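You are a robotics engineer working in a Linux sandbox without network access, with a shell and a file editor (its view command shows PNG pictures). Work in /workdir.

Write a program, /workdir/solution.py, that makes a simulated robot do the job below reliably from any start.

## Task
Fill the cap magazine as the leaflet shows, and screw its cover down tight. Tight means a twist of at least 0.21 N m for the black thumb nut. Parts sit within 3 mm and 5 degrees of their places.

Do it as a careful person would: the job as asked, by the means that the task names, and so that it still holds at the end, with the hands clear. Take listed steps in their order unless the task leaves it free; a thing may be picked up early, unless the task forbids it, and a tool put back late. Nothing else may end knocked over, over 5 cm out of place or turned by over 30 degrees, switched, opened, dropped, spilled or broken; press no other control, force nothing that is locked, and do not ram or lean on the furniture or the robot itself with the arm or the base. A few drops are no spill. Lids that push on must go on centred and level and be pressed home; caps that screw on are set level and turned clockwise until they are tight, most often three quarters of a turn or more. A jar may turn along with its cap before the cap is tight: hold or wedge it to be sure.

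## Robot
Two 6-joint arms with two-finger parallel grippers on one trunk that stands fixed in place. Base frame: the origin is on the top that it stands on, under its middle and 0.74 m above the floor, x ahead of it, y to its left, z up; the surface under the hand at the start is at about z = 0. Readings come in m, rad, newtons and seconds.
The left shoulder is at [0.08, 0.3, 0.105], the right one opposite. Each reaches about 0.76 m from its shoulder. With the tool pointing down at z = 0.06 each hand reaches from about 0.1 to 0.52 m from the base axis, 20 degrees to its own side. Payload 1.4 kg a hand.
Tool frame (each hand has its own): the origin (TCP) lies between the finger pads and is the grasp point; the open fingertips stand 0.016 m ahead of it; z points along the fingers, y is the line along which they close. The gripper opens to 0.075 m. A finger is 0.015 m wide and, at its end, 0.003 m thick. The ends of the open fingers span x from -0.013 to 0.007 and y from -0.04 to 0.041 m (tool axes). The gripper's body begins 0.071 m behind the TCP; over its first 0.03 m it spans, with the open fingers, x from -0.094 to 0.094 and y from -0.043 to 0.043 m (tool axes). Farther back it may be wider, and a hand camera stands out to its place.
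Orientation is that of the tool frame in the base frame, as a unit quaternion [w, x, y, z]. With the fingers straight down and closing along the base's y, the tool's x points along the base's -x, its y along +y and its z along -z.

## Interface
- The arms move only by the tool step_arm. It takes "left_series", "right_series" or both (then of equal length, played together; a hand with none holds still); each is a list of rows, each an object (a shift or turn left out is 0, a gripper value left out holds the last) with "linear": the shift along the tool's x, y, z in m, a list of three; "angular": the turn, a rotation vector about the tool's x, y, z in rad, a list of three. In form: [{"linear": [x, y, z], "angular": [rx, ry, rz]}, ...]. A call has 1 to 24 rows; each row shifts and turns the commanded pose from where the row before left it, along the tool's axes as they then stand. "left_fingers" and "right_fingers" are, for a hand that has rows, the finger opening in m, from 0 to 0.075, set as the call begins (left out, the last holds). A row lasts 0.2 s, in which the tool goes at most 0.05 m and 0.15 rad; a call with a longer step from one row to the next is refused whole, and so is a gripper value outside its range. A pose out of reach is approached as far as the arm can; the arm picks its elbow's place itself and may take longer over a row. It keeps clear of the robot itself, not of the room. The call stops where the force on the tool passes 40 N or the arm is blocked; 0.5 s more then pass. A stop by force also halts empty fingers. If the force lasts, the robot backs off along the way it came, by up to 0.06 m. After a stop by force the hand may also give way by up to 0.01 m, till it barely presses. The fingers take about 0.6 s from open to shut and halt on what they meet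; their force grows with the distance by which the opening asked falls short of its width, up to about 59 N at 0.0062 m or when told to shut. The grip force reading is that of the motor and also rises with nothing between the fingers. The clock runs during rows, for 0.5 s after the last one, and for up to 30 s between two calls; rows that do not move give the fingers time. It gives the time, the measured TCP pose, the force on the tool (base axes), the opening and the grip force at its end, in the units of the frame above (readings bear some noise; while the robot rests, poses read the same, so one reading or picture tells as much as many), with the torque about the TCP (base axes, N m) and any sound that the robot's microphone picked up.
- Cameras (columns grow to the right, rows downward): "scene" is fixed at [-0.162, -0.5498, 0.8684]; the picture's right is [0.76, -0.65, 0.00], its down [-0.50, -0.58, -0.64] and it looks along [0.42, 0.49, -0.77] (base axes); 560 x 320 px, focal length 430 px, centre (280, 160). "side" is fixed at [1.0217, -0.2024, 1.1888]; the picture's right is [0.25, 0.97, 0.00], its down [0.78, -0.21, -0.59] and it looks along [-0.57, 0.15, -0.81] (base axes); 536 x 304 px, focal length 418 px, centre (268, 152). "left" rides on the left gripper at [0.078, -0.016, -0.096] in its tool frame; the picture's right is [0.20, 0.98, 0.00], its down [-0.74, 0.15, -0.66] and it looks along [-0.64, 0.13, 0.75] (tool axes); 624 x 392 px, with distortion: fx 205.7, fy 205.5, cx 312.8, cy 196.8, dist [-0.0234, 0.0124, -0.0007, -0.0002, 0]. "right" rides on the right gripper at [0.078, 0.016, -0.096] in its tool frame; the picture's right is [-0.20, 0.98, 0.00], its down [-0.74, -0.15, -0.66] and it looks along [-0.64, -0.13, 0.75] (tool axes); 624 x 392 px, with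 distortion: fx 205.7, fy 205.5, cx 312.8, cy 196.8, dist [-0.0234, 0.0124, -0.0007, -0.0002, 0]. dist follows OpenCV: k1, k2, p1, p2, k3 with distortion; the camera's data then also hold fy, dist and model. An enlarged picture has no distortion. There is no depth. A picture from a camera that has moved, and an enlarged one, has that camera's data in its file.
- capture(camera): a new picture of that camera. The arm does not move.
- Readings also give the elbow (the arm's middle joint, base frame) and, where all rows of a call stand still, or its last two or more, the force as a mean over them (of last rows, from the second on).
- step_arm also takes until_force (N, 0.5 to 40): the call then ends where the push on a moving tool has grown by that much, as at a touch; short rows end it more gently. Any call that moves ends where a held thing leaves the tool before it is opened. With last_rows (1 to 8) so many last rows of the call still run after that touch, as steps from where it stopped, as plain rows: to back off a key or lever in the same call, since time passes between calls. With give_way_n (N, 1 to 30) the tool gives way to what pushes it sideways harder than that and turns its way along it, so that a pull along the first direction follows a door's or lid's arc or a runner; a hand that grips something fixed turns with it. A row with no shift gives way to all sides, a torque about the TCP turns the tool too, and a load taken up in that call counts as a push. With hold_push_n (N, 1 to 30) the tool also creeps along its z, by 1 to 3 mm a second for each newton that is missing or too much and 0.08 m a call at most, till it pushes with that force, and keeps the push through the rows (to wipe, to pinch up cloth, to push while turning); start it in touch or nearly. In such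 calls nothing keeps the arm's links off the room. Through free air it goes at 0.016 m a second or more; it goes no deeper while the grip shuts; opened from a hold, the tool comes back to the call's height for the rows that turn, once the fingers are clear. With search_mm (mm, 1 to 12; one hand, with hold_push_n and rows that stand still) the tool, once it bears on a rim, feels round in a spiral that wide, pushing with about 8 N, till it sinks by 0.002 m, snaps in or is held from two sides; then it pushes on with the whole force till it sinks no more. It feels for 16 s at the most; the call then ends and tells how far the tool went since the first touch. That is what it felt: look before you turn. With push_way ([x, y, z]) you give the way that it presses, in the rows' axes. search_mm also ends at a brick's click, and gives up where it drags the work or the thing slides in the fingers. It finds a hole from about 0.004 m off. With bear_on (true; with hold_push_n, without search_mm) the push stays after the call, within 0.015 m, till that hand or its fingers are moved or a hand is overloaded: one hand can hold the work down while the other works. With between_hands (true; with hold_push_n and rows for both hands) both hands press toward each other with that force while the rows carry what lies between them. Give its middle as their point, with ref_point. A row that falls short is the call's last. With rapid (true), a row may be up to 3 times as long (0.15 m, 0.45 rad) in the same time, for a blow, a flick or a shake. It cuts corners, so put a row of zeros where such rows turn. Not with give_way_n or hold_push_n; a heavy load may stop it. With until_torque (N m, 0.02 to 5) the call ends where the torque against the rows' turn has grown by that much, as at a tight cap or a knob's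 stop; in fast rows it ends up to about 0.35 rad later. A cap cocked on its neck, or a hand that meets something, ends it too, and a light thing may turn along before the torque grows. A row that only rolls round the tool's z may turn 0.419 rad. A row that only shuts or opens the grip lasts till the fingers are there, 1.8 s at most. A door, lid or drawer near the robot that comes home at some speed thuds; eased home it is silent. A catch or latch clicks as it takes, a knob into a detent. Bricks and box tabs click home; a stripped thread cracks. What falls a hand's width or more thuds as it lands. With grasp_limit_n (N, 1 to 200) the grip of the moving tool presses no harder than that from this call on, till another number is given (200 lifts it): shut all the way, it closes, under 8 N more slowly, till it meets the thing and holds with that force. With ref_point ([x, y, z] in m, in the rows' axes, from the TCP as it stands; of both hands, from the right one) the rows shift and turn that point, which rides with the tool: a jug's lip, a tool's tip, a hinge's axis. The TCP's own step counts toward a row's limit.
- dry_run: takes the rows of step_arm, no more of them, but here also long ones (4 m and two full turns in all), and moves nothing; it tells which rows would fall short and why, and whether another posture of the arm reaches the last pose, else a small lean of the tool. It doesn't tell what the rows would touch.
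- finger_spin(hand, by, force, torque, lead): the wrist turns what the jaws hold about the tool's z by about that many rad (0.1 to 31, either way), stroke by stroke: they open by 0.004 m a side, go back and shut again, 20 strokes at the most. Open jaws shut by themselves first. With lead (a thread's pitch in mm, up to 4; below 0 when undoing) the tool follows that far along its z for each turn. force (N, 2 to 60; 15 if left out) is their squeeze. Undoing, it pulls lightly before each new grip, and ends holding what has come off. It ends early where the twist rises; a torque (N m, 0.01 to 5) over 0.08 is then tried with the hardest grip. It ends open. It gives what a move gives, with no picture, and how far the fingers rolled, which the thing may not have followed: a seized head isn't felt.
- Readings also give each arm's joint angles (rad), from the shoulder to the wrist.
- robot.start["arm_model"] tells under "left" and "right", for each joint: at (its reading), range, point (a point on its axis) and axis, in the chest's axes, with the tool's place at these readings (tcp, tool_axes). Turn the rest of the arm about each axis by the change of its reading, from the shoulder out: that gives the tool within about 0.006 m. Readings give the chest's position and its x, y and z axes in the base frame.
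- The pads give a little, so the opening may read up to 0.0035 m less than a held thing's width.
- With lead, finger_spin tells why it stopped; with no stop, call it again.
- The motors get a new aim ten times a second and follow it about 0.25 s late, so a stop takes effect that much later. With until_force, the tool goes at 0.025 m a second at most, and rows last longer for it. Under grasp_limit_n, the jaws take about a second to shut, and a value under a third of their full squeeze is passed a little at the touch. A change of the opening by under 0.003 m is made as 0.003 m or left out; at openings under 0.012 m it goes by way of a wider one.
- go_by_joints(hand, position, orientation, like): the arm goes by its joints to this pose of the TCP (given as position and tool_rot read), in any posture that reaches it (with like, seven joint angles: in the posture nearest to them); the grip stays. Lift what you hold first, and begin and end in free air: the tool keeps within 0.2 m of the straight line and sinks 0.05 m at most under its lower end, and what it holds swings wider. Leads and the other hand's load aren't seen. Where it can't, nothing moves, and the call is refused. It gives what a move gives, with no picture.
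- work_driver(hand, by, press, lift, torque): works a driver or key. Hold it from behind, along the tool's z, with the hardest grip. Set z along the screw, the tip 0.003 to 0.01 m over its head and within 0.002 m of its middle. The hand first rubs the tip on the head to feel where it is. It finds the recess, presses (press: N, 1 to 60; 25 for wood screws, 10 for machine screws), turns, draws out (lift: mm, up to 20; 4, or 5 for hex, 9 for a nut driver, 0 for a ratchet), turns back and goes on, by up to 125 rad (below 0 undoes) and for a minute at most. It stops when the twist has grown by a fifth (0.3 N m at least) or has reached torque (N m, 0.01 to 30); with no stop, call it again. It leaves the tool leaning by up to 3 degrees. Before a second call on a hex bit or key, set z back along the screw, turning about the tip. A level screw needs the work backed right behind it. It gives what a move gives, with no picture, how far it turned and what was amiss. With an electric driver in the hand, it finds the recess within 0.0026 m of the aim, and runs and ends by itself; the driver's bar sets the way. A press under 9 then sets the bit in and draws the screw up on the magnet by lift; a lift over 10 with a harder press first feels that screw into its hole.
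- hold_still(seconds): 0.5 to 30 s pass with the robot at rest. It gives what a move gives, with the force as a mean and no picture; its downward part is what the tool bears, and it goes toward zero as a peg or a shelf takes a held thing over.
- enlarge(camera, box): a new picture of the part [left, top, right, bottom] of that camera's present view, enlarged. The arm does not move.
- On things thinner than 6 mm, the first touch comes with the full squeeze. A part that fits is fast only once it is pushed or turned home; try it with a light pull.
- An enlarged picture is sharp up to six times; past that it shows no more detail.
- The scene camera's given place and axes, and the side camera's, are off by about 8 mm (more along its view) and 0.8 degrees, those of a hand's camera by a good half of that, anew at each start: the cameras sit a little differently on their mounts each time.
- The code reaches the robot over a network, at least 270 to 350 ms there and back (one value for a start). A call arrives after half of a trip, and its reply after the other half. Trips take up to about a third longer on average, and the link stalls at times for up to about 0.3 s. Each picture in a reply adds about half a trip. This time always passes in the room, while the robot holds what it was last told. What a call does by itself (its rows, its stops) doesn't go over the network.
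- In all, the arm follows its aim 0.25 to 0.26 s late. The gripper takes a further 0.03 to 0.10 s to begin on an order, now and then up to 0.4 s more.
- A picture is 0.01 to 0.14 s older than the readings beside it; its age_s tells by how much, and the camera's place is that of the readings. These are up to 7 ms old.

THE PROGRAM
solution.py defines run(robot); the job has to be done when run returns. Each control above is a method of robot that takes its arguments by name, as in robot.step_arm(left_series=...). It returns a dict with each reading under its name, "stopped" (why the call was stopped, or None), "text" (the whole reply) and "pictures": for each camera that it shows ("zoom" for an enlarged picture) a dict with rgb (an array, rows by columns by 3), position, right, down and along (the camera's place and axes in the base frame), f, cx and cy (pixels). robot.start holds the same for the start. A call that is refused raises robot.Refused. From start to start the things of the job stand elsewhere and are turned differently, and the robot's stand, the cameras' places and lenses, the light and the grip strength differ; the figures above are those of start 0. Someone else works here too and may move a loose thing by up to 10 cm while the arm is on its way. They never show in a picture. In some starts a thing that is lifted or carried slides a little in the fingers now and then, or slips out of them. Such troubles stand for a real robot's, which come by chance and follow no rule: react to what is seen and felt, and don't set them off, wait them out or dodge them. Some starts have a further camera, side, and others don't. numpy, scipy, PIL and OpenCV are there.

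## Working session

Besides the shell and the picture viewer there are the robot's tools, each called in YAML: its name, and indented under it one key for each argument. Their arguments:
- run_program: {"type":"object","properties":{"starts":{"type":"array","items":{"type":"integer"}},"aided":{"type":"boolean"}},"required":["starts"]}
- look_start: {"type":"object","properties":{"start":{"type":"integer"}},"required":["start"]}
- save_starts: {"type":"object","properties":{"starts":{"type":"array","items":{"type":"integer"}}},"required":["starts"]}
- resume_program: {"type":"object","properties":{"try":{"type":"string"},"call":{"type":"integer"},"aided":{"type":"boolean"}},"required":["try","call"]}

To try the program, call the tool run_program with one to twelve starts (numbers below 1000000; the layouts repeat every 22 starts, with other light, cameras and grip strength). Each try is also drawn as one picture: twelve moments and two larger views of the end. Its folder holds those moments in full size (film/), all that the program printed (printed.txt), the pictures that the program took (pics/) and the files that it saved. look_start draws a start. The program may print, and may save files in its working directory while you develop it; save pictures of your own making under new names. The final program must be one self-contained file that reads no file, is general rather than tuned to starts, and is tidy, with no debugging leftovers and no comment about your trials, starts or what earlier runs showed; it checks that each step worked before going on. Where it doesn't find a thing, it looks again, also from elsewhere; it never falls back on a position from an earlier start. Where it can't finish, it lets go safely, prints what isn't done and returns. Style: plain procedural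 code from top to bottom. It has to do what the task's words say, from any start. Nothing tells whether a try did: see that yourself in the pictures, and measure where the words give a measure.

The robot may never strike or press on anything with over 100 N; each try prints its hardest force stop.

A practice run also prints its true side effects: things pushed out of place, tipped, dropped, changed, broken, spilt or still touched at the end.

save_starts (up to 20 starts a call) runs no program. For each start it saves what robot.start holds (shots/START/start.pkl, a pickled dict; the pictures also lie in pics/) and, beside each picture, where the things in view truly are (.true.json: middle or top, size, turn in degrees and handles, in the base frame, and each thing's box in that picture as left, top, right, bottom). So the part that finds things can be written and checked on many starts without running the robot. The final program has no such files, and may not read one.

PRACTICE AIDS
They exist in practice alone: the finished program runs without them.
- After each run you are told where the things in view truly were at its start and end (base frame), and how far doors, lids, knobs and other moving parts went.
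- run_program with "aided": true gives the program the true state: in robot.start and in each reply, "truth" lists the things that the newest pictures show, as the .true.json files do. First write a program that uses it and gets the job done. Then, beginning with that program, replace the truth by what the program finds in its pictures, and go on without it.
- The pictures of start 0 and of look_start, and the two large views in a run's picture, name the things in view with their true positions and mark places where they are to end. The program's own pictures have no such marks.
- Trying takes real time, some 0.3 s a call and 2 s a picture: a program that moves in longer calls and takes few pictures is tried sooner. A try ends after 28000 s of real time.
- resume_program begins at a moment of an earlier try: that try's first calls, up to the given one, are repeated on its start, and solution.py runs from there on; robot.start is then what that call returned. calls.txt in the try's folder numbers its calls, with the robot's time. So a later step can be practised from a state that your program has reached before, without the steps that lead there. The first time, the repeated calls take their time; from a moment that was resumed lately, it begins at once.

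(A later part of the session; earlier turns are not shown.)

```bash
cd /workdir && cat src/70_look.py src/75_survey.py
```

```text
# ---------------------------------------------------------------- looking

FINGER_HULL = np.array([(7, 3.5, 16), (7, -0.5, 16), (-7, -0.5, 15), (-7, 3.5, 15), (7, 8, -12), (7, -0.5, -12),
                        (-30, -0.5, -12), (-30, 4, -12), (7, 28, -55), (7, -0.5, -70), (7, 20, -72), (-75, -0.5, -62)]) * 1e-3
RAIL_HULL = np.array(list(product((-0.094, 0.012), (-0.046, 0.046), (-0.1, -0.064))))
COMPASS = unit(np.array([v for v in product((-1.0, 0, 1), repeat=3) if any(v)]))


def blank(pic, points):
    """Mark the part of the picture that a convex body hides."""
    outline = cv2.convexHull(np.round(project(pic, points)[0]).astype(np.int32))
    cv2.fillConvexPoly(pic['free'], outline, 0)
    cv2.polylines(pic['free'], [outline], True, 0, 3)


def blank_hand(pic, tool, opening):
    pic['free'] = np.pad(np.ones(np.subtract(pic['rgb'].shape[:2], 6), np.float32), 3)
    blank(pic, carry(tool, RAIL_HULL))
    for s, part in product((1, -1), (FINGER_HULL[:8], FINGER_HULL[4:])):
        blank(pic, carry(tool, (part + (0, opening / 2, 0)) * (1, s, 1)))


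def picture(job, arm, box=None):
    """A picture by the hand's camera, with the camera's calibrated pose and the hand blanked out."""
    reply = job.robot.capture(camera=arm.hand) if box is None else job.robot.enlarge(camera=arm.hand, box=box)
    pic = dict(next(iter(reply['pictures'].values())), hand=arm.hand)
    given = frame(Rotation.from_matrix(np.c_[pic['right'], pic['down'], pic['along']]).as_matrix(), pic['position'])
    pic['q'] = joints_for(arm.hand, given @ inv(camera_mount(arm.hand)))
    pic['pose'] = true_camera(arm.hand, pic['q'], arm.error)
    blank_hand(pic, pic['pose'] @ inv(camera_mount(arm.hand, arm.error[6:12])), arm.opening)
    return pic


def close_up(job, arm, centre, radius):
    """An enlarged picture of a ball in space, or None if it lies outside the camera's view."""
    pixels, depth = project(dict(arm.lens, pose=true_camera(arm.hand, arm.q, arm.error)), centre + radius * COMPASS)
    size = arm.lens['rgb'].shape[1::-1]
    low, high = np.clip(pixels.min(0), 0, size), np.clip(pixels.max(0), 0, size)
    if depth.max() < 0.03 or np.any(high - low < 12):
        return None
    half = np.maximum((high - low) / 2, 32)
    middle = np.clip((low + high) / 2, half, size - half)
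    return picture(job, arm, [int(v) for v in (*(middle - half), *(middle + half))])


def sight_fingers(job, arm):
    """Find the camera's place on the hand from the outline of the empty fingers."""
    pic = picture(job, arm, [200, 110, 440, 260])
    pic['pose'] = camera_mount(arm.hand, arm.error[6:12])
    pic['free'] = np.pad(np.ones(np.subtract(pic['rgb'].shape[:2], 6), np.float32), 3)
    model = finger_model(arm.opening)
    pose, information, share = fit(pic, model, slide(pic, model, [np.eye(4)], 0.01), [0.004] * 3 + [0.008] * 3, centre=np.eye(4))
    if share > 0.6:
        add_sighting(job, pic, None, pose, information)
        adjust(job)


def middle_of(kind, pose):
    return carry(pose, [(0, 0, HEIGHT[kind] / 2)])[0]


def of_kind(job, kind, loose=None):
    return [thing for thing in job.things if thing.kind == kind and loose in (None, thing.loose)]


def model_of(job, kind, pose):
    """The magazine looks different as its drums go on, and a pocket hides the foot of a cap."""
    if kind == 'magazine':
        return np.vstack([moved(FILLED_SEAT if of_kind(job, drum, False) else BARE_SEAT, y=y) for drum, y in SPINDLE_Y.items()])
    pocketed = kind in CAPS and abs(pose[2, 3] - (DECK + DRUM_TOP - POCKET_DEPTH)) < 0.003
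    return MODELS[kind][MODELS[kind][:, 2] > POCKET_DEPTH] if pocketed else MODELS[kind]


def best_fit(pic, model, starts, spread, centre=None):
    return max((fit(pic, model, start, spread, centre=centre) for start in starts), key=lambda result: result[2])


def match(pic, model, guess, reach, turns):
    """Search a picture, within reach of a guess, for a thing that stands upright, and fit its model."""
    ray = unit(guess[:3, 3] - pic['pose'][:3, 3])
    depths = np.arange(-int(reach / 0.006), int(reach / 0.006) + 1) * 0.006
    turned = slide(pic, model, [guess @ upright(0, 0, 0, a) for a in turns], reach)
    starts = [guess, turned] + ([slide(pic, model, [shifted(turned, ray * d) for d in depths], reach)] if len(depths) > 1 else [])
    return best_fit(pic, model, starts, [0.02, 0.02, reach / 2, 3 * reach, 3 * reach, 0.2 if len(turns) > 1 else 0.03])


def inspect(job, arm, kind, guess, reach, turns=(0.0,), focus=None):
    """Look closely for a thing within reach of a guess. Returns the picture, the pose and its information, or None."""
    centre, radius = focus or (middle_of(kind, guess), 1.1 * max(RADIUS[kind], 0.013))
    pic = close_up(job, arm, centre, radius + reach)
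    if pic is None:
        return None
    if arm.load is not None:
        blank_thing(pic, arm.load.kind, tool_pose(arm) @ arm.load.pose)
    for other in job.things:
        on_it = norm(other.pose[:2, 3] - guess[:2, 3]) < RADIUS[kind] and other.holder is not None
        if on_it and kind not in SMALL and other.kind != kind:
            blank_thing(pic, other.kind, other.pose)
    pose, information, share = match(pic, model_of(job, kind, guess), guess, reach, turns)
    return (pic, pose, information) if share >= LEAST_SHARE[kind] else None


def take_in(job, arm, thing, pic, pose, information):
    """Refine a thing's place and the calibration by a sighting. Returns the thing's pose as seen from here."""
    thing.spin = heading(pose)
    if thing.kind in OBLONG:
        pose = pose @ upright(0, 0, 0, np.pi * round((heading(thing.pose) - thing.spin) / np.pi))
    add_sighting(job, pic, thing, pose, information)
    adjust(job)
    for part in job.things:
        if part.holder is thing:
            part.pose = spun(thing) @ part.seat
    seen = true_camera(arm.hand, pic['q'], arm.error) @ inv(pic['pose']) @ pose
    level = thing.pose @ upright(0, 0, 0, 0 if thing.kind in OBLONG else heading(seen) - heading(thing.pose))
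    play = play_of(pic, pose)
    return nudged(level, play @ np.linalg.solve(play + scatter_of(information), gap(level, seen)))


def spun(thing):
    return thing.pose @ upright(0, 0, 0, thing.spin - heading(thing.pose))


def blank_thing(pic, kind, pose):
    """The clear cover hides things only with its handle."""
    points = hull(kind, pose)
    blank(pic, points[32:] if kind == 'cover' else points)


def sight_load(job, arm):
    """Find how the load sits in the fingers. Returns False if it isn't there as it was taken."""
    load = arm.load
    pic = close_up(job, arm, middle_of(load.kind, tool_pose(arm) @ load.pose), 1.1 * max(RADIUS[load.kind], 0.013) + 0.004)
    pic['pose'] = camera_mount(arm.hand, arm.error[6:12])
    model, spread = MODELS[load.kind], [0.001, 0.0005, 0.0015, 0.015, 0.05, 0.02 if load.kind == 'cover' else 0.1]
    pose, _, share = best_fit(pic, model, [load.pose, slide(pic, model, [load.pose], 0.006)], spread, load.pose)
    if share > LEAST_SHARE[load.kind] - 0.15:
        load.pose = pose
    return share > LEAST_SHARE[load.kind] - 0.15
# ---------------------------------------------------------------- finding the things

# Viewpoints: swing toward the arm's own side, distance from its base, height, roll and outward tilt.
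FIRST_VIEWS = [(0.6, 0.25, 0.16, -0.6, 0.0), (0.0, 0.24, 0.16, 0.5, 0.1), (-0.2, 0.3, 0.15, -0.6, 0.0),
               (-0.6, 0.25, 0.16, -0.4, 0.0), (-1.0, 0.25, 0.16, 0.7, 0.1)]
ALL_VIEWS = [(-1.3, 0.2, 0.16, 0, 0), (-0.6, 0.17, 0.16, 0, 0), (0.05, 0.17, 0.16, 0, 0), (0.7, 0.17, 0.16, 0, 0),
             (1.3, 0.17, 0.16, 0, 0), (1.0, 0.37, 0.15, 0, 0.15), (0.5, 0.37, 0.15, 0, 0.15), (0.05, 0.37, 0.15, 0, 0.15),
             (-0.4, 0.37, 0.15, 0, 0.15), (-0.85, 0.37, 0.15, 0, 0.15)]
FINGER_LOOKS = [0.07, 0.05, 0.035, 0.02, 0.03]
CELL = 0.002
MAP_X, MAP_Y = np.arange(-0.1, 0.76, CELL), np.arange(-0.95, 0.95, CELL)
# How each kind shows from above: a blob's colour, height and radius, the ring that differs from it, the least contrast.
BLOBS = {'blue': ('blue', 0.02, 0.044, (0.058, 0.07), 0.5), 'green': ('green', 0.02, 0.044, (0.058, 0.07), 0.5),
         'cover': ('dark', 0.02, 0.008, (0.044, 0.052), 0.75), 'nut': ('dark', 0.013, 0.011, (0.023, 0.03), 0.55),
         'dome': ('copper', 0.013, 0.007, (0.016, 0.022), 0.35), 'flat': ('grey', 0.022, 0.005, (0.013, 0.019), 0.3)}
TURNS = {'blue': np.arange(-5, 5) * np.pi / 25, 'green': np.arange(-5, 5) * np.pi / 25, 'cover': np.arange(-7, 8) * 0.05}
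NEEDED = {'magazine': 1, 'blue': 1, 'green': 1, 'dome': 5, 'flat': 5, 'cover': 1, 'nut': 2}


def viewpoint(arm, view):
    swing, radius, height, roll, tilt = view
    s = SIDE[arm.hand]
    base = upright(*shoulder(arm.hand)[:2], 0, swing * s)
    return joints_for(arm.hand, base @ frame(about(1, -tilt) @ about(2, roll * s) @ DOWN, (radius, 0, height)))


def map_pixels(points):
    return (points[..., 1::-1] - (MAP_Y[0], MAP_X[0])) / CELL


def from_above(pic, image, z):
    """An image laid onto the map at a height, and where on the map it is seen steeply enough."""
    points = np.dstack([*np.meshgrid(MAP_X, MAP_Y, indexing='ij'), np.full((len(MAP_X), len(MAP_Y)), z)])
    pixels, depth = project(pic, points)
    eye = pic['pose'][:3, 3]
    steep = norm(points[..., :2] - eye[:2], axis=2) < 2.2 * (eye[2] - z)
    return sample(image, pixels), steep & (depth > 0.02) & (sample(pic['free'], pixels) > 0.99)


def colours(job, pic):
    """Masks of the colours that matter, judged against the colour of the wooden top."""
    rgb = cv2.GaussianBlur(pic['rgb'].astype(np.float32), (0, 0), 0.6) + 8
    light = rgb.mean(2)
    red, yellow = np.log(rgb[..., 0] / rgb[..., 1]), np.log(rgb[..., 1] / rgb[..., 2])
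    woody = (red > 0.12) & (red < 0.6) & (yellow > 0.12)
    if woody.mean() > 0.05:
        job.wood = [np.median(channel[woody]) for channel in (light, red, yellow)]
    wood_light, wood_red, wood_yellow = job.wood
    warmth = (red + yellow) / (wood_red + wood_yellow)
    masks = {'wood': (warmth > 0.4) & (red > 0.3 * wood_red) & (light > 0.4 * wood_light),
             'blue': (red + yellow < -0.35) & (yellow < -0.15), 'green': (red < -0.25) & (yellow > 0),
             'dark': (light < 0.62 * wood_light) & (np.abs(warmth) < 0.6), 'copper': red > wood_red + 0.17,
             'grey': np.clip(2.2 - 2.6 * np.abs(warmth), 0, 1), 'white': (light > wood_light) & (np.abs(warmth) < 0.45)}
    return {name: mask.astype(np.float32) for name, mask in masks.items()}


def ring_mean(image, inner, outer):
    steps = np.arange(-int(outer / CELL), int(outer / CELL) + 1) * CELL
    radius = np.hypot(*np.meshgrid(steps, steps))
    kernel = ((radius >= inner) & (radius <= outer)).astype(np.float32)
    return cv2.filter2D(image.astype(np.float32), -1, kernel / kernel.sum())


def blobs(job, pic, masks, kind):
    """Places of the isolated blobs that may be things of a kind, the clearest first."""
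    colour, z, radius, around, least = BLOBS[kind]
    mask, seen = from_above(pic, masks[colour], z)
    seen &= (MAP_Y > job.edges[0]) & (MAP_Y < job.edges[1])
    ring_seen = ring_mean(seen, *around)
    score = ring_mean(mask * seen, 0, radius) - ring_mean(mask * seen, *around) / np.maximum(ring_seen, 0.01)
    score = cv2.GaussianBlur(score * (ring_seen > 0.6), (0, 0), 0.8)
    places = []
    while score.max() > least and len(places) < 12:
        i, j = np.unravel_index(score.argmax(), score.shape)
        places.append(np.array([MAP_X[i], MAP_Y[j]]))
        cv2.circle(score, (int(j), int(i)), int(around[0] / CELL), 0, -1)
    return places


def on_ring(pic, mask, place, radius):
    points = ring(radius, 0.02, place)[:, :3]
    return sample(mask, project(pic, points)[0]) * in_view(pic, points)


def dropped_to(pose, eye, height):
    """A pose slid along the line of sight to a height."""
    return shifted(pose, (pose[:3, 3] - eye) * (height - pose[2, 3]) / (pose[2, 3] - eye[2]))


def colour_fits(job, pic, kind, pose):
    body = carry(pose, np.vstack([ring(0.6 * RADIUS[kind], share * HEIGHT[kind], n=12)[:, :3] for share in (0.4, 0.55, 0.7)]))
    return sample(colours(job, pic)[BLOBS[kind][0]], project(pic, body)[0]).mean()


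def known_near(job, kind, place):
    gate = 0.07 if NEEDED[kind] == 1 else 0.02
    return next((t for t in of_kind(job, kind) if norm(t.pose[:2, 3] - place[:2]) < gate), None)


def confirm(job, arm, kind, guess):
    """Check a suspected thing in an enlarged picture, and add it or refine the known one."""
    place, thing = guess[:3, 3], known_near(job, kind, guess[:3, 3])
    if thing is not None and sum(s.thing is thing and s.hand == arm.hand for s in job.sightings) > (1 if kind in SMALL else 3):
        return
    if thing is None and kind != 'magazine' and room_distance(job, place[None] + 0.015 * UP)[0] < 0.003:
        return
    if thing is None and sum(k == kind and norm(p - place) < 0.015 for k, p in job.dismissed) > 1:
        return
    found = inspect(job, arm, kind, guess, 0.012, TURNS.get(kind, (0.0,)))
    if found is None or (kind in SMALL and colour_fits(job, found[0], kind, found[1]) < 0.35):
        job.dismissed.append((kind, place))
        return
    pose = dropped_to(found[1], found[0]['pose'][:3, 3], place[2])
    thing = known_near(job, kind, pose[:3, 3])
    if thing is None:
        thing = new_thing(kind, pose)
        job.things.append(thing)
    take_in(job, arm, thing, *found)


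def suspects(job, pic, kinds):
    """Kinds and rough poses, at the height of their blobs, of the things that a picture suggests."""
    masks = colours(job, pic)
    places = {kind: blobs(job, pic, masks, kind) for kind in kinds if kind in BLOBS}
    for blue, green in product(places.get('blue', []), places.get('green', [])):
        middle = (blue + green) / 2
        if 'magazine' in kinds and abs(norm(blue - green) - 0.124) < 0.025 and on_ring(pic, masks['wood'], middle, 0.035).mean() < 0.2:
            yield 'magazine', upright(*middle, 0.02, np.arctan2(*(blue - green) * (-1, 1)))
    for kind, found in places.items():
        for place in found:
            bar = np.fft.fft(on_ring(pic, masks['dark'], place, 0.022))[-2] / 48
            on_wood = on_ring(pic, masks['wood'], place, RADIUS[kind] + 0.014).mean() > (0.55 if kind in SMALL else 0.4)
            if abs(bar) > 0.12 if kind == 'cover' else on_wood:
                yield kind, upright(*place, BLOBS[kind][1], np.angle(bar) / 2)


def scan(job, arm, kinds):
    """Take an overview picture from here and confirm the things of these kinds that it suggests."""
    pic = picture(job, arm)
    job.overviews.append(pic)
    for kind, blob in suspects(job, pic, kinds):
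        camera = true_camera(arm.hand, pic['q'], arm.error)
        blob = dropped_to(camera @ inv(pic['pose']) @ blob, camera[:3, 3], DECK if kind == 'magazine' else blob[2, 3])
        confirm(job, arm, kind, upright(*blob[:2, 3], DECK * (kind == 'magazine'), heading(blob)))


def chart(job):
    """Lay all overview pictures onto the map, and find where the table ends. Returns what is seen, wood and white."""
    counts = np.zeros((3, len(MAP_X), len(MAP_Y)), np.float32)
    for pic in job.overviews:
        arm = next(a for a in job.arms if a.hand == pic['hand'])
        pic = dict(pic, pose=true_camera(arm.hand, pic['q'], arm.error), free=pic['free'].copy())
        for thing in job.things:
            if thing.loose and project(pic, thing.pose[:3, 3])[1] > RADIUS[thing.kind]:
                blank(pic, hull(thing.kind, thing.pose, 0.003))
        masks = colours(job, pic)
        laid, seen = from_above(pic, np.dstack([masks['wood'], masks['white']]), 0)
        counts += np.array([seen, laid[..., 0] * seen, laid[..., 1] * seen])
    seen, wood, white = counts[0] > 0, *(counts[1:] / np.maximum(counts[0], 1))
    top = cv2.blur((np.sum(wood[MAP_X < 0.6], 0) / (np.sum(seen[MAP_X < 0.6], 0) + 15))[None], (9, 1))[0] > 0.2
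    job.edges = [np.max(MAP_Y[~top & (MAP_Y < -0.36)], initial=MAP_Y[0]), np.min(MAP_Y[~top & (MAP_Y > 0.36)], initial=MAP_Y[-1])]
    return seen, wood, white


def chart_obstacles(job):
    """Find the leaflet's foot as a long border from wood to white, and take all else that is no wood as low clutter."""
    seen, wood, white = chart(job)
    across, along = np.meshgrid(np.arange(-40, 41) * CELL, np.arange(-115, 116) * CELL, indexing='ij')
    best, foot = 0.3, None
    for yaw in np.arange(-0.3, 0.3, 0.02):
        x, y = np.cos(yaw) * across + np.sin(yaw) * along, np.cos(yaw) * along - np.sin(yaw) * across
        kernel = np.clip(x / CELL, -1, 1) * (np.abs(x) < 0.012) * (np.abs(y) < 0.21)
        score = cv2.filter2D(white - wood, -1, kernel / np.abs(kernel).sum())
        i, j = np.unravel_index(score.argmax(), score.shape)
        if score[i, j] > best:
            best, foot = score[i, j], upright(MAP_X[i], MAP_Y[j], 0, yaw)
    if foot is not None:
        job.things = [t for t in job.things if t.kind != 'leaflet'] + [new_thing('leaflet', foot)]
    clutter = cv2.morphologyEx((seen & (wood < 0.3)).astype(np.uint8), cv2.MORPH_OPEN, np.ones((3, 3)))
    job.clutter = cv2.distanceTransform(1 - clutter, cv2.DIST_L2, 5) * CELL


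def park(job, arm):
    """Swing the arm out of the other's way, as far as there is room."""
    for swing in (1.2, 0.8, 0.5, 0.25, 0.0):
        goal = viewpoint(arm, (swing, 0.19, 0.16, 0, 0))
        if stretch(arm.q, goal) < 0.03 or (clearance(job, arm, goal)[0] > 0.02 and travel(job, arm, goal)):
            return


def make_way(job, arm):
    park(job, without(job.arms, arm)[0])


def sweep(job, views, kinds):
    """Scan the table with each hand in turn."""
    for arm in job.arms:
        make_way(job, arm)
        for view in views:
            goal = viewpoint(arm, view)
            openings = FINGER_LOOKS[sum(s.thing is None and s.hand == arm.hand for s in job.sightings):]
            if clearance(job, arm, goal)[0] > 0.015 and travel(job, arm, goal, [*openings, 0.0][0]):
                if openings:
                    sight_fingers(job, arm)
                scan(job, arm, kinds)
    chart_obstacles(job)


def survey(job):
    """Find everything; while something is lacking, look again from other places."""
    sweep(job, FIRST_VIEWS, ('magazine', 'blue', 'green', 'cover'))
    for attempt in range(3):
        job.dismissed = []
        sweep(job, ALL_VIEWS + attempt * job.random.uniform(-1, 1, (len(ALL_VIEWS), 5)) * (0.1, 0.02, 0, 0.5, 0.05), NEEDED)
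        if all(len(of_kind(job, kind)) >= count for kind, count in NEEDED.items()):
            return
```

```bash
cd /workdir && cat src/80_handle.py src/90_run.py dev/wrap.py dev/build.py dev/ed.py; cat solution.py
```

```text
# ---------------------------------------------------------------- choosing grips

# Height of the fingertips above a thing's foot when it is gripped, and its width there.
GRIPS = {'blue': (0.018, 0.024), 'green': (0.018, 0.024), 'dome': (0.01, 0.016), 'flat': (0.012, 0.016),
         'nut': (0.006, 0.0286), 'cover': (0.009, 0.015)}
TILTS = np.radians([0, 8, -8, 16, -16, 23, 29])
YAWS = np.arange(36) * np.pi / 18
HOVER = 0.035
TAKING, LEAVING = 0.016, 0.008


def grip_of(kind, tilt):
    """The tool's pose in the frame of the thing that it holds."""
    return frame(about(1, -tilt) @ DOWN, (0, 0, GRIPS[kind][0] + 0.006 * np.sin(abs(tilt)))) @ frame(p=(0, 0, -0.0155))


def spins(pose, yaws):
    return pose @ frame(about(2, yaws))


def comfort(job, arm, tools, rise, opening, ignore):
    """How well, up to 1, the arm can come down by rise to each tool pose; below 0 where it can't."""
    Q = readings_for(arm, np.array([tools, shifted(tools, rise * UP)]))
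    spare = np.nan_to_num(np.minimum(Q - LOW, HIGH - Q).min((0, 2)), nan=-1.0)
    score = np.minimum(spare - 0.05, 0.4) / 0.4
    able = score > 0
    if able.any():
        room = clearance(job, arm, Q[:, able].reshape(-1, 6), opening, None, [*ignore, *job.arms]).reshape(2, -1).min(0)
        score[able] = np.minimum(score[able], (room - 0.001) / 0.005) * (1 - 0.1 * np.sum(Q[0, able, 4:] ** 2, 1))
    return score


def best_plan(job, thing, goals, rise, arms):
    """The best way to take a thing to one of the goals with one grip, or None."""
    kind, width = thing.kind, GRIPS[thing.kind][1]
    best = SimpleNamespace(score=0.0, arm=None)
    for tilt, arm in product(TILTS, arms):
        worth, grip = 1 - 0.9 * abs(tilt), grip_of(kind, tilt)
        if worth < best.score:
            break
        yaws = YAWS[::18] if kind == 'cover' else YAWS
        grips = spins(np.eye(4), yaws) @ grip
        taking = comfort(job, arm, spun(thing) @ grips, HOVER, width + TAKING, [thing])
        grips, taking = grips[taking > 0], taking[taking > 0]
        for goal in goals if len(grips) else []:
            if kind in SMALL:
                grips, taking = grips[[taking.argmax()]], taking[[taking.argmax()]]
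                ends = spins(goal, YAWS)
            else:
                ends = goal[None]
            leaving = comfort(job, arm, shifted(ends @ grips, 0.005 * UP), rise - 0.005, width + LEAVING, [thing])
            scores = np.where(leaving > 0, worth * np.sqrt(np.abs(taking * leaving)), 0)
            k = scores.argmax()
            if scores[k] > best.score:
                best = SimpleNamespace(score=scores[k], arm=arm, grip=grips[k % len(grips)], goal=ends[k % len(ends)], rise=rise)
    return best if best.arm is not None else None


# ---------------------------------------------------------------- picking and placing

def hover_at(job, arm, tool, rise, opening=None):
    return travel(job, arm, readings_for(arm, shifted(tool, rise * UP)), opening)


def settle(job, arm, M, tolerance=0.001):
    """Go to a pose, and correct what the soft joints leave over."""
    for _ in range(4):
        if norm(gap(tool_pose(arm), M) * (1, 1, 0.6, 0.1, 0.1, 0.1)) < tolerance:
            break
        if not shift_to(job, arm, M):
            return False
    return True


def forget(job, thing):
    job.things = without(job.things, thing)


def pick(job, thing, plan):
    """Take a thing up as planned. Returns whether the hand holds it."""
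    arm, kind, width = plan.arm, thing.kind, GRIPS[thing.kind][1]
    make_way(job, arm)
    if not hover_at(job, arm, spun(thing) @ plan.grip, HOVER, width + TAKING):
        return False
    planned = pose = spun(thing)
    for reach, rise in ((0.012, 0.02), (0.005, 0.0)):
        found = inspect(job, arm, kind, pose, reach, np.arange(-2, 3) * 0.05 if kind not in SMALL else (0.0,))
        if found is None:
            forget(job, thing)
            return False
        pose = take_in(job, arm, thing, *found)
        if kind != 'cover':
            plan.grip = spins(np.eye(4), heading(planned) - heading(pose)) @ plan.grip
            planned = pose
        settle(job, arm, shifted(pose @ plan.grip, rise * UP), 0.001)
    set_fingers(job, arm, 0.0)
    held = inv(tool_pose(arm)) @ pose
    held[1, 3] = 0
    arm.load = SimpleNamespace(kind=kind, pose=held)
    forget(job, thing)
    shift_to(job, arm, shifted(tool_pose(arm), HOVER * UP))
    return abs(arm.opening - width) < 0.004 and sight_load(job, arm)


def ease_off(job, arm):
    """Take the push off what the hand bears on."""
    start = tool_pose(arm)[2, 3]
    for _ in range(8):
        if job.reply[arm.hand + '_force'][2] < 3 or tool_pose(arm)[2, 3] > start + 0.002:
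            break
        send(job, arm, [shifted(arm.aim, 0.003 * UP)])


def press(job, arm, force, **options):
    """Push straight down with a steady force, then ease off."""
    way = (-arm.aim[2, :3]).tolist()
    note(job, job.robot.step_arm(**{arm.hand + '_series': [{'linear': [0, 0, 0]}] * 6}, hold_push_n=force, push_way=way, **options))
    ease_off(job, arm)
    arm.aim = tool_at(arm.hand, arm.q)


# How far above its seat a thing first meets what it goes onto, and the height from which the seat is looked at.
ENTRY = {'blue': STUD_TOP, 'green': STUD_TOP, 'dome': POCKET_DEPTH, 'flat': POCKET_DEPTH,
         'cover': STUD_TOP - HUB_TOP, 'nut': STUD_TOP - HUB_TOP - PLATE}
DRUM_FOR = {'dome': 'blue', 'flat': 'green'}


def load_pose(arm):
    return tool_pose(arm) @ arm.load.pose


def sight_holder(job, arm, holder, near, reach):
    """Look at the magazine or at a drum on it, around a point. Returns its pose as seen from here, or None."""
    turns = np.arange(-3, 4) * 0.08 if holder.kind in SPINDLE_Y else (0.0,)
    found = inspect(job, arm, holder.kind, spun(holder), reach, turns, near)
    return found and take_in(job, arm, holder, *found)


def line_up(job, arm, holder, seat, rise):
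    """Bring the load over its seat, which is given in the holder's frame. Returns the seat's pose, or None."""
    kind, goal = arm.load.kind, spun(holder) @ seat
    if not hover_at(job, arm, goal @ inv(arm.load.pose), rise):
        return None
    for reach in (0.01, 0.004):
        near = None if kind in (*CAPS, 'cover') else (carry(holder.pose, [(*seat[:2, 3], 0.02)])[0], 0.052)
        pose = sight_holder(job, arm, holder, near, reach)
        if not sight_load(job, arm) or (pose is None and reach > 0.005):
            return None
        goal = goal if pose is None else pose @ seat
        settle(job, arm, shifted(goal, (ENTRY[kind] + 0.004) * UP) @ inv(arm.load.pose))
    return goal


def push_home(job, arm, goal):
    """Lower the load into its seat; where it bears on a rim, feel for the hole. Returns whether it went home."""
    forces, inside = [8, 14, 22], min(0.0035, ENTRY[arm.load.kind] / 2)
    for _ in range(16):
        before = load_pose(arm)[2, 3] - goal[2, 3]
        step = np.clip(before + 0.003, 0.005, 0.008)
        shift_to(job, arm, shifted(tool_pose(arm), -step * UP), 0.004)
        height = load_pose(arm)[2, 3] - goal[2, 3]
        blocked = before - height < 0.3 * step
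        if height < (inside if blocked else -0.002):
            return True
        if blocked and not forces:
            break
        if blocked:
            press(job, arm, forces.pop(0), search_mm=4)
    return False


def let_go(job, arm):
    ease_off(job, arm)
    set_fingers(job, arm, GRIPS[arm.load.kind][1] + LEAVING)
    arm.load = None
    shift_to(job, arm, shifted(tool_pose(arm), HOVER * UP))


def seats_for(job, kind):
    """What a kind goes onto, and the free seats in that holder's frame."""
    magazine = of_kind(job, 'magazine')[0]
    if kind in SPINDLE_Y:
        return magazine, spins(upright(0, SPINDLE_Y[kind], 0, np.pi), np.arange(5) * 2 * np.pi / 5)
    if kind == 'cover':
        return magazine, spins(upright(0, 0, HUB_TOP), [0, np.pi])
    if kind == 'nut':
        holder, places = magazine, np.array([(0, y, HUB_TOP + PLATE) for y in SPINDLE_Y.values()])
    else:
        holder, places = of_kind(job, DRUM_FOR[kind], False)[0], POCKETS + (DRUM_TOP - POCKET_DEPTH) * UP
    taken = [thing.seat[:3, 3] for thing in of_kind(job, kind, False)]
    return holder, frame(p=[place for place in places if all(norm(place - other) > 0.01 for other in taken)])


def check_seated(job, arm, kind, holder, seat):
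    """See that a part which was let go sits in its seat, and count it as placed if so."""
    part = new_thing(kind, spun(holder) @ seat)
    part.loose, part.holder, part.seat = False, holder, seat
    job.things.append(part)
    pose = sight_holder(job, arm, holder, None, 0.005)
    goal = (spun(holder) if pose is None else pose) @ seat
    found = inspect(job, arm, kind, goal, 0.006, (0.0,) if kind in SMALL else np.arange(-2, 3) * 0.05)
    if found is None or norm(np.cross(found[1][:3, 3] - goal[:3, 3], unit(goal[:3, 3] - found[0]['pose'][:3, 3]))) > 0.002:
        forget(job, part)
        return False
    if kind in SPINDLE_Y:
        part.holder = None
        take_in(job, arm, part, *found)
    return True


def place(job, arm, holder, seat, rise):
    """Put the load into a seat and let go. Returns whether it sits there."""
    kind = arm.load.kind
    for _ in range(3):
        goal = line_up(job, arm, holder, seat, rise)
        if goal is None:
            break
        if push_home(job, arm, goal):
            let_go(job, arm)
            return check_seated(job, arm, kind, holder, seat)
        shift_to(job, arm, shifted(goal, rise * UP) @ inv(arm.load.pose))
    return False
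# ---------------------------------------------------------------- the job

def new_job(robot):
    arms = [SimpleNamespace(hand=hand, error=ERROR_MEAN, load=None, lens=robot.start['pictures'][hand]) for hand in SIDE]
    job = SimpleNamespace(robot=robot, arms=arms, things=[], sightings=[], clutter=None, random=np.random.default_rng(0),
                          overviews=[], dismissed=[], wood=[125, 0.28, 0.42])
    note(job, robot.start)
    for arm in arms:
        arm.aim = tool_at(arm.hand, arm.q)
        pic = dict(arm.lens, hand=arm.hand, q=arm.q, pose=true_camera(arm.hand, arm.q, arm.error))
        blank_hand(pic, tool_pose(arm), arm.opening)
        job.overviews.append(pic)
    chart(job)
    return job
"""dev helpers: call counting, logging, checkpoints"""
import sys,os,pickle,time,re
sys.path.insert(0,'/workdir/dev')
os.environ.setdefault('OMP_NUM_THREADS','1')
import main
from main import *
import vis
from fake2 import truth
cv2.setNumThreads(1)
np.set_printoptions(precision=3,suppress=True,linewidth=200)
START=int(re.findall(r'start(\d+)',os.getcwd())[-1]) if 'start' in os.getcwd() else 0
_out=[None]
def log(*a):
    if _out[0] is None: _out[0]=open('out.txt','w')
    print(f'[{Proxy.n} {Proxy.t:.0f}]',*a,file=_out[0],flush=True)
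class Proxy:
    n=0;t=0;last=None
    def __init__(s,r): s.r=r;s.start=r.start;s.Refused=r.Refused
    def __getattr__(s,name):
        f=getattr(s.r,name)
        def g(**k):
            Proxy.n+=1
            r=f(**k);Proxy.t=r.get('t',Proxy.t)
            if r.get('stopped'): log('STOP',name,r['stopped'])
            for key in r:
                if 'sound' in key.lower() or 'heard' in key.lower(): log('SOUND',key,r[key])
            return r
        return g
def checkpoint(job,name):
    keep=job.robot,job.overviews,job.reply
    job.robot=None;job.overviews=[{k:v for k,v in p.items() if k!='edges'} for p in job.overviews] if name=='survey' else []
    job.reply={k:v for k,v in job.reply.items() if k!='pictures'}
    pickle.dump((job,Proxy.n),open(f'ck_{name}.pkl','wb'));job.robot,job.overviews,job.reply=keep
    log('CHECKPOINT',name,Proxy.n)
def restore(robot,path):
    job,n=pickle.load(open(path,'rb'));job.robot=Proxy(robot);Proxy.n=n
    for t in job.things+[s.thing for s in job.sightings if s.thing is not None]:
        for k in('holder','seat'): t.__dict__.setdefault(k,None)
    return job
def mm(v): return np.round(np.asarray(v)*1e3,1)
def report(job):
    T=truth(START);offs=[]
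    for t in job.things:
        c=[x for x in T if x[0]==t.kind and t.kind!='leaflet']
        if c: x=min(c,key=lambda x:norm(x[1][:2]-t.pose[:2,3]));offs.append((t,t.pose[:2,3]-x[1][:2]))
    m=np.median([o for _,o in offs],0)
    return f'common {mm(m)} '+'; '.join(f"{t.kind} {mm(norm(o-m)):.0f}/{sum(s.thing is t for s in job.sightings)}" for t,o in offs)+' | '+str({k:len(of_kind(job,k))-n for k,n in NEEDED.items() if len(of_kind(job,k))!=n})
def overlay(pic,kind,pose,col=(255,0,255)):
    im=pic['rgb'].copy()
    for u,v in showing(pic,MODELS[kind],pose)[1]: cv2.circle(im,(int(round(u)),int(round(v))),0,col,-1)
    return im
IMS=[];REC=[]
def rec(pic,**k): REC.append(dict(k,n=Proxy.n,pic={a:(b.astype(np.uint8) if a=='free' else b) for a,b in pic.items() if a!='edges'}));del REC[:-120]
def tag(im,text,size=(400,250)):
    h,w=im.shape[:2];k=min(size[0]/w,size[1]/h);im=cv2.resize(im,None,fx=k,fy=k,interpolation=cv2.INTER_AREA)
    cv2.putText(im,text,(2,12),0,.45,(255,255,0),1);return im
def over(pic,model,pose,text):
    im=pic['rgb'].copy();im[pic['free']<.5]=(im[pic['free']<.5]*.8+(0,0,40)).astype(np.uint8)
    for u,v in showing(pic,model,pose)[1]: cv2.circle(im,(int(round(u)),int(round(v))),1,(255,0,255),-1)
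    IMS.append(tag(im,f'{Proxy.n} {text}'))
def trace(fits=True,moves=True):
    def wrapf(name,after):
        f=getattr(main,name)
        def g(*a,**k):
            r=f(*a,**k);after(r,*a,**k);return r
        setattr(main,name,g);globals()[name]=g
    last={}
    wrapf('close_up',lambda r,*a,**k:last.update(pic=r))
    wrapf('model_of',lambda r,job,kind,pose:last.update(kind=kind))
    def m(r,pic,model,pose,reach,turns):
        log(f'  match share {r[2]:.2f} d',mm(gap(pose,r[0])))
        if fits: over(pic,model,r[0],f'{r[2]:.2f}');rec(pic,what='match',model=model if len(model)<0 else len(model),guess=pose,pose=r[0],share=r[2],kind=last.get('kind'),reach=reach,turns=turns)
    wrapf('match',m)
    wrapf('best_fit',lambda r,*a,**k:last.update(share=max(r[2],0),prior=a[4] if len(a)>4 else None))
    def l(r,job,arm):
        P=arm.load.pose;log(f"  load {arm.load.kind} ok={r} share {last['share']:.2f} p",mm(P[:3,3]),'up',P[:3,2],'open',mm(arm.opening))
        if fits: over(last['pic'],MODELS[arm.load.kind],P,f"load {last['share']:.2f}");rec(last['pic'],what='load',kind=arm.load.kind,pose=P,guess=last['prior'],share=last['share'])
    wrapf('sight_load',l)
    if moves:
        wrapf('shift_to',lambda r,job,arm,M,*a,**k:log('    shift',r,mm(gap(tool_pose(arm),M)),'F',job.reply[arm.hand+'_force']))
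    wrapf('press',lambda r,job,arm,*a,**k:log('  press',a,k,'F',job.reply[arm.hand+'_force']))
    wrapf('best_plan',lambda p,job,t,*a:log('plan',t.kind,t.pose[:2,3],None if p is None else (p.arm.hand,round(float(p.score),2),round(np.degrees(np.pi-lean(p.grip))))))
    wrapf('travel',lambda r,job,arm,*a,**k:r or log('  travel FAILED',arm.hand,a))
    wrapf('pick',lambda r,job,t,p:log('pick',t.kind,r,'open',mm(p.arm.opening)))
    wrapf('push_home',lambda r,job,arm,goal:log('push_home',r,mm(gap(goal,load_pose(arm))),'F',job.reply[arm.hand+'_force']))
    wrapf('line_up',lambda r,job,arm,*a:log('line_up',None if r is None else mm(gap(r,load_pose(arm)))))
    wrapf('check_seated',lambda r,job,arm,kind,*a:log('SEATED',kind,r))
def dump(cols=4,f='/tmp/m.png'):
    if IMS: vis.save(vis.grid(IMS[-20:],cols),f);pickle.dump(IMS,open('ims.pkl','wb'));pickle.dump(REC,open('rec.pkl','wb'))
import glob
src='\n\n'.join(open(f).read() for f in sorted(glob.glob('/workdir/src/*.py')))
open('/workdir/dev/main.py','w').write(src)
def sub(f,a,b):
    f='/workdir/src/'+f;s=open(f).read();assert s.count(a)==1,(f,a,s.count(a));open(f,'w').write(s.replace(a,b))
def redef(f,name,new):
    f='/workdir/src/'+f;s=open(f).read();a=s.index('def '+name+'(');b=s.find('\n\n\n',a);b=len(s) if b<0 else b
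    open(f,'w').write(s[:a]+new.strip('\n')+(s[b:] if b<len(s) else '\n'))
import sys;sys.path.insert(0,'/workdir/dev')
from wrap import *
def run(robot):
    job=restore(robot,f'/workdir/runs/019_start0/ck_tight.pkl');arm=job.arms[1];q0=arm.q[5]
    for k in range(26):
        d=.008 if k<12 else .02
        arm.aim=arm.aim;ok=send(job,arm,[arm.aim@frame(about(2,d))]*3)
        log(k,ok,'dq6',round(arm.q[5]-q0,4),'lag',mm(gap(tool_at(arm.hand,arm.q),arm.aim)),'F',job.reply['right_force'],'T',job.reply['right_wrist_torque'],[l for l in job.reply['text'].split('\n') if not re.match(r'left_|chest|right_|t:',l)])
```

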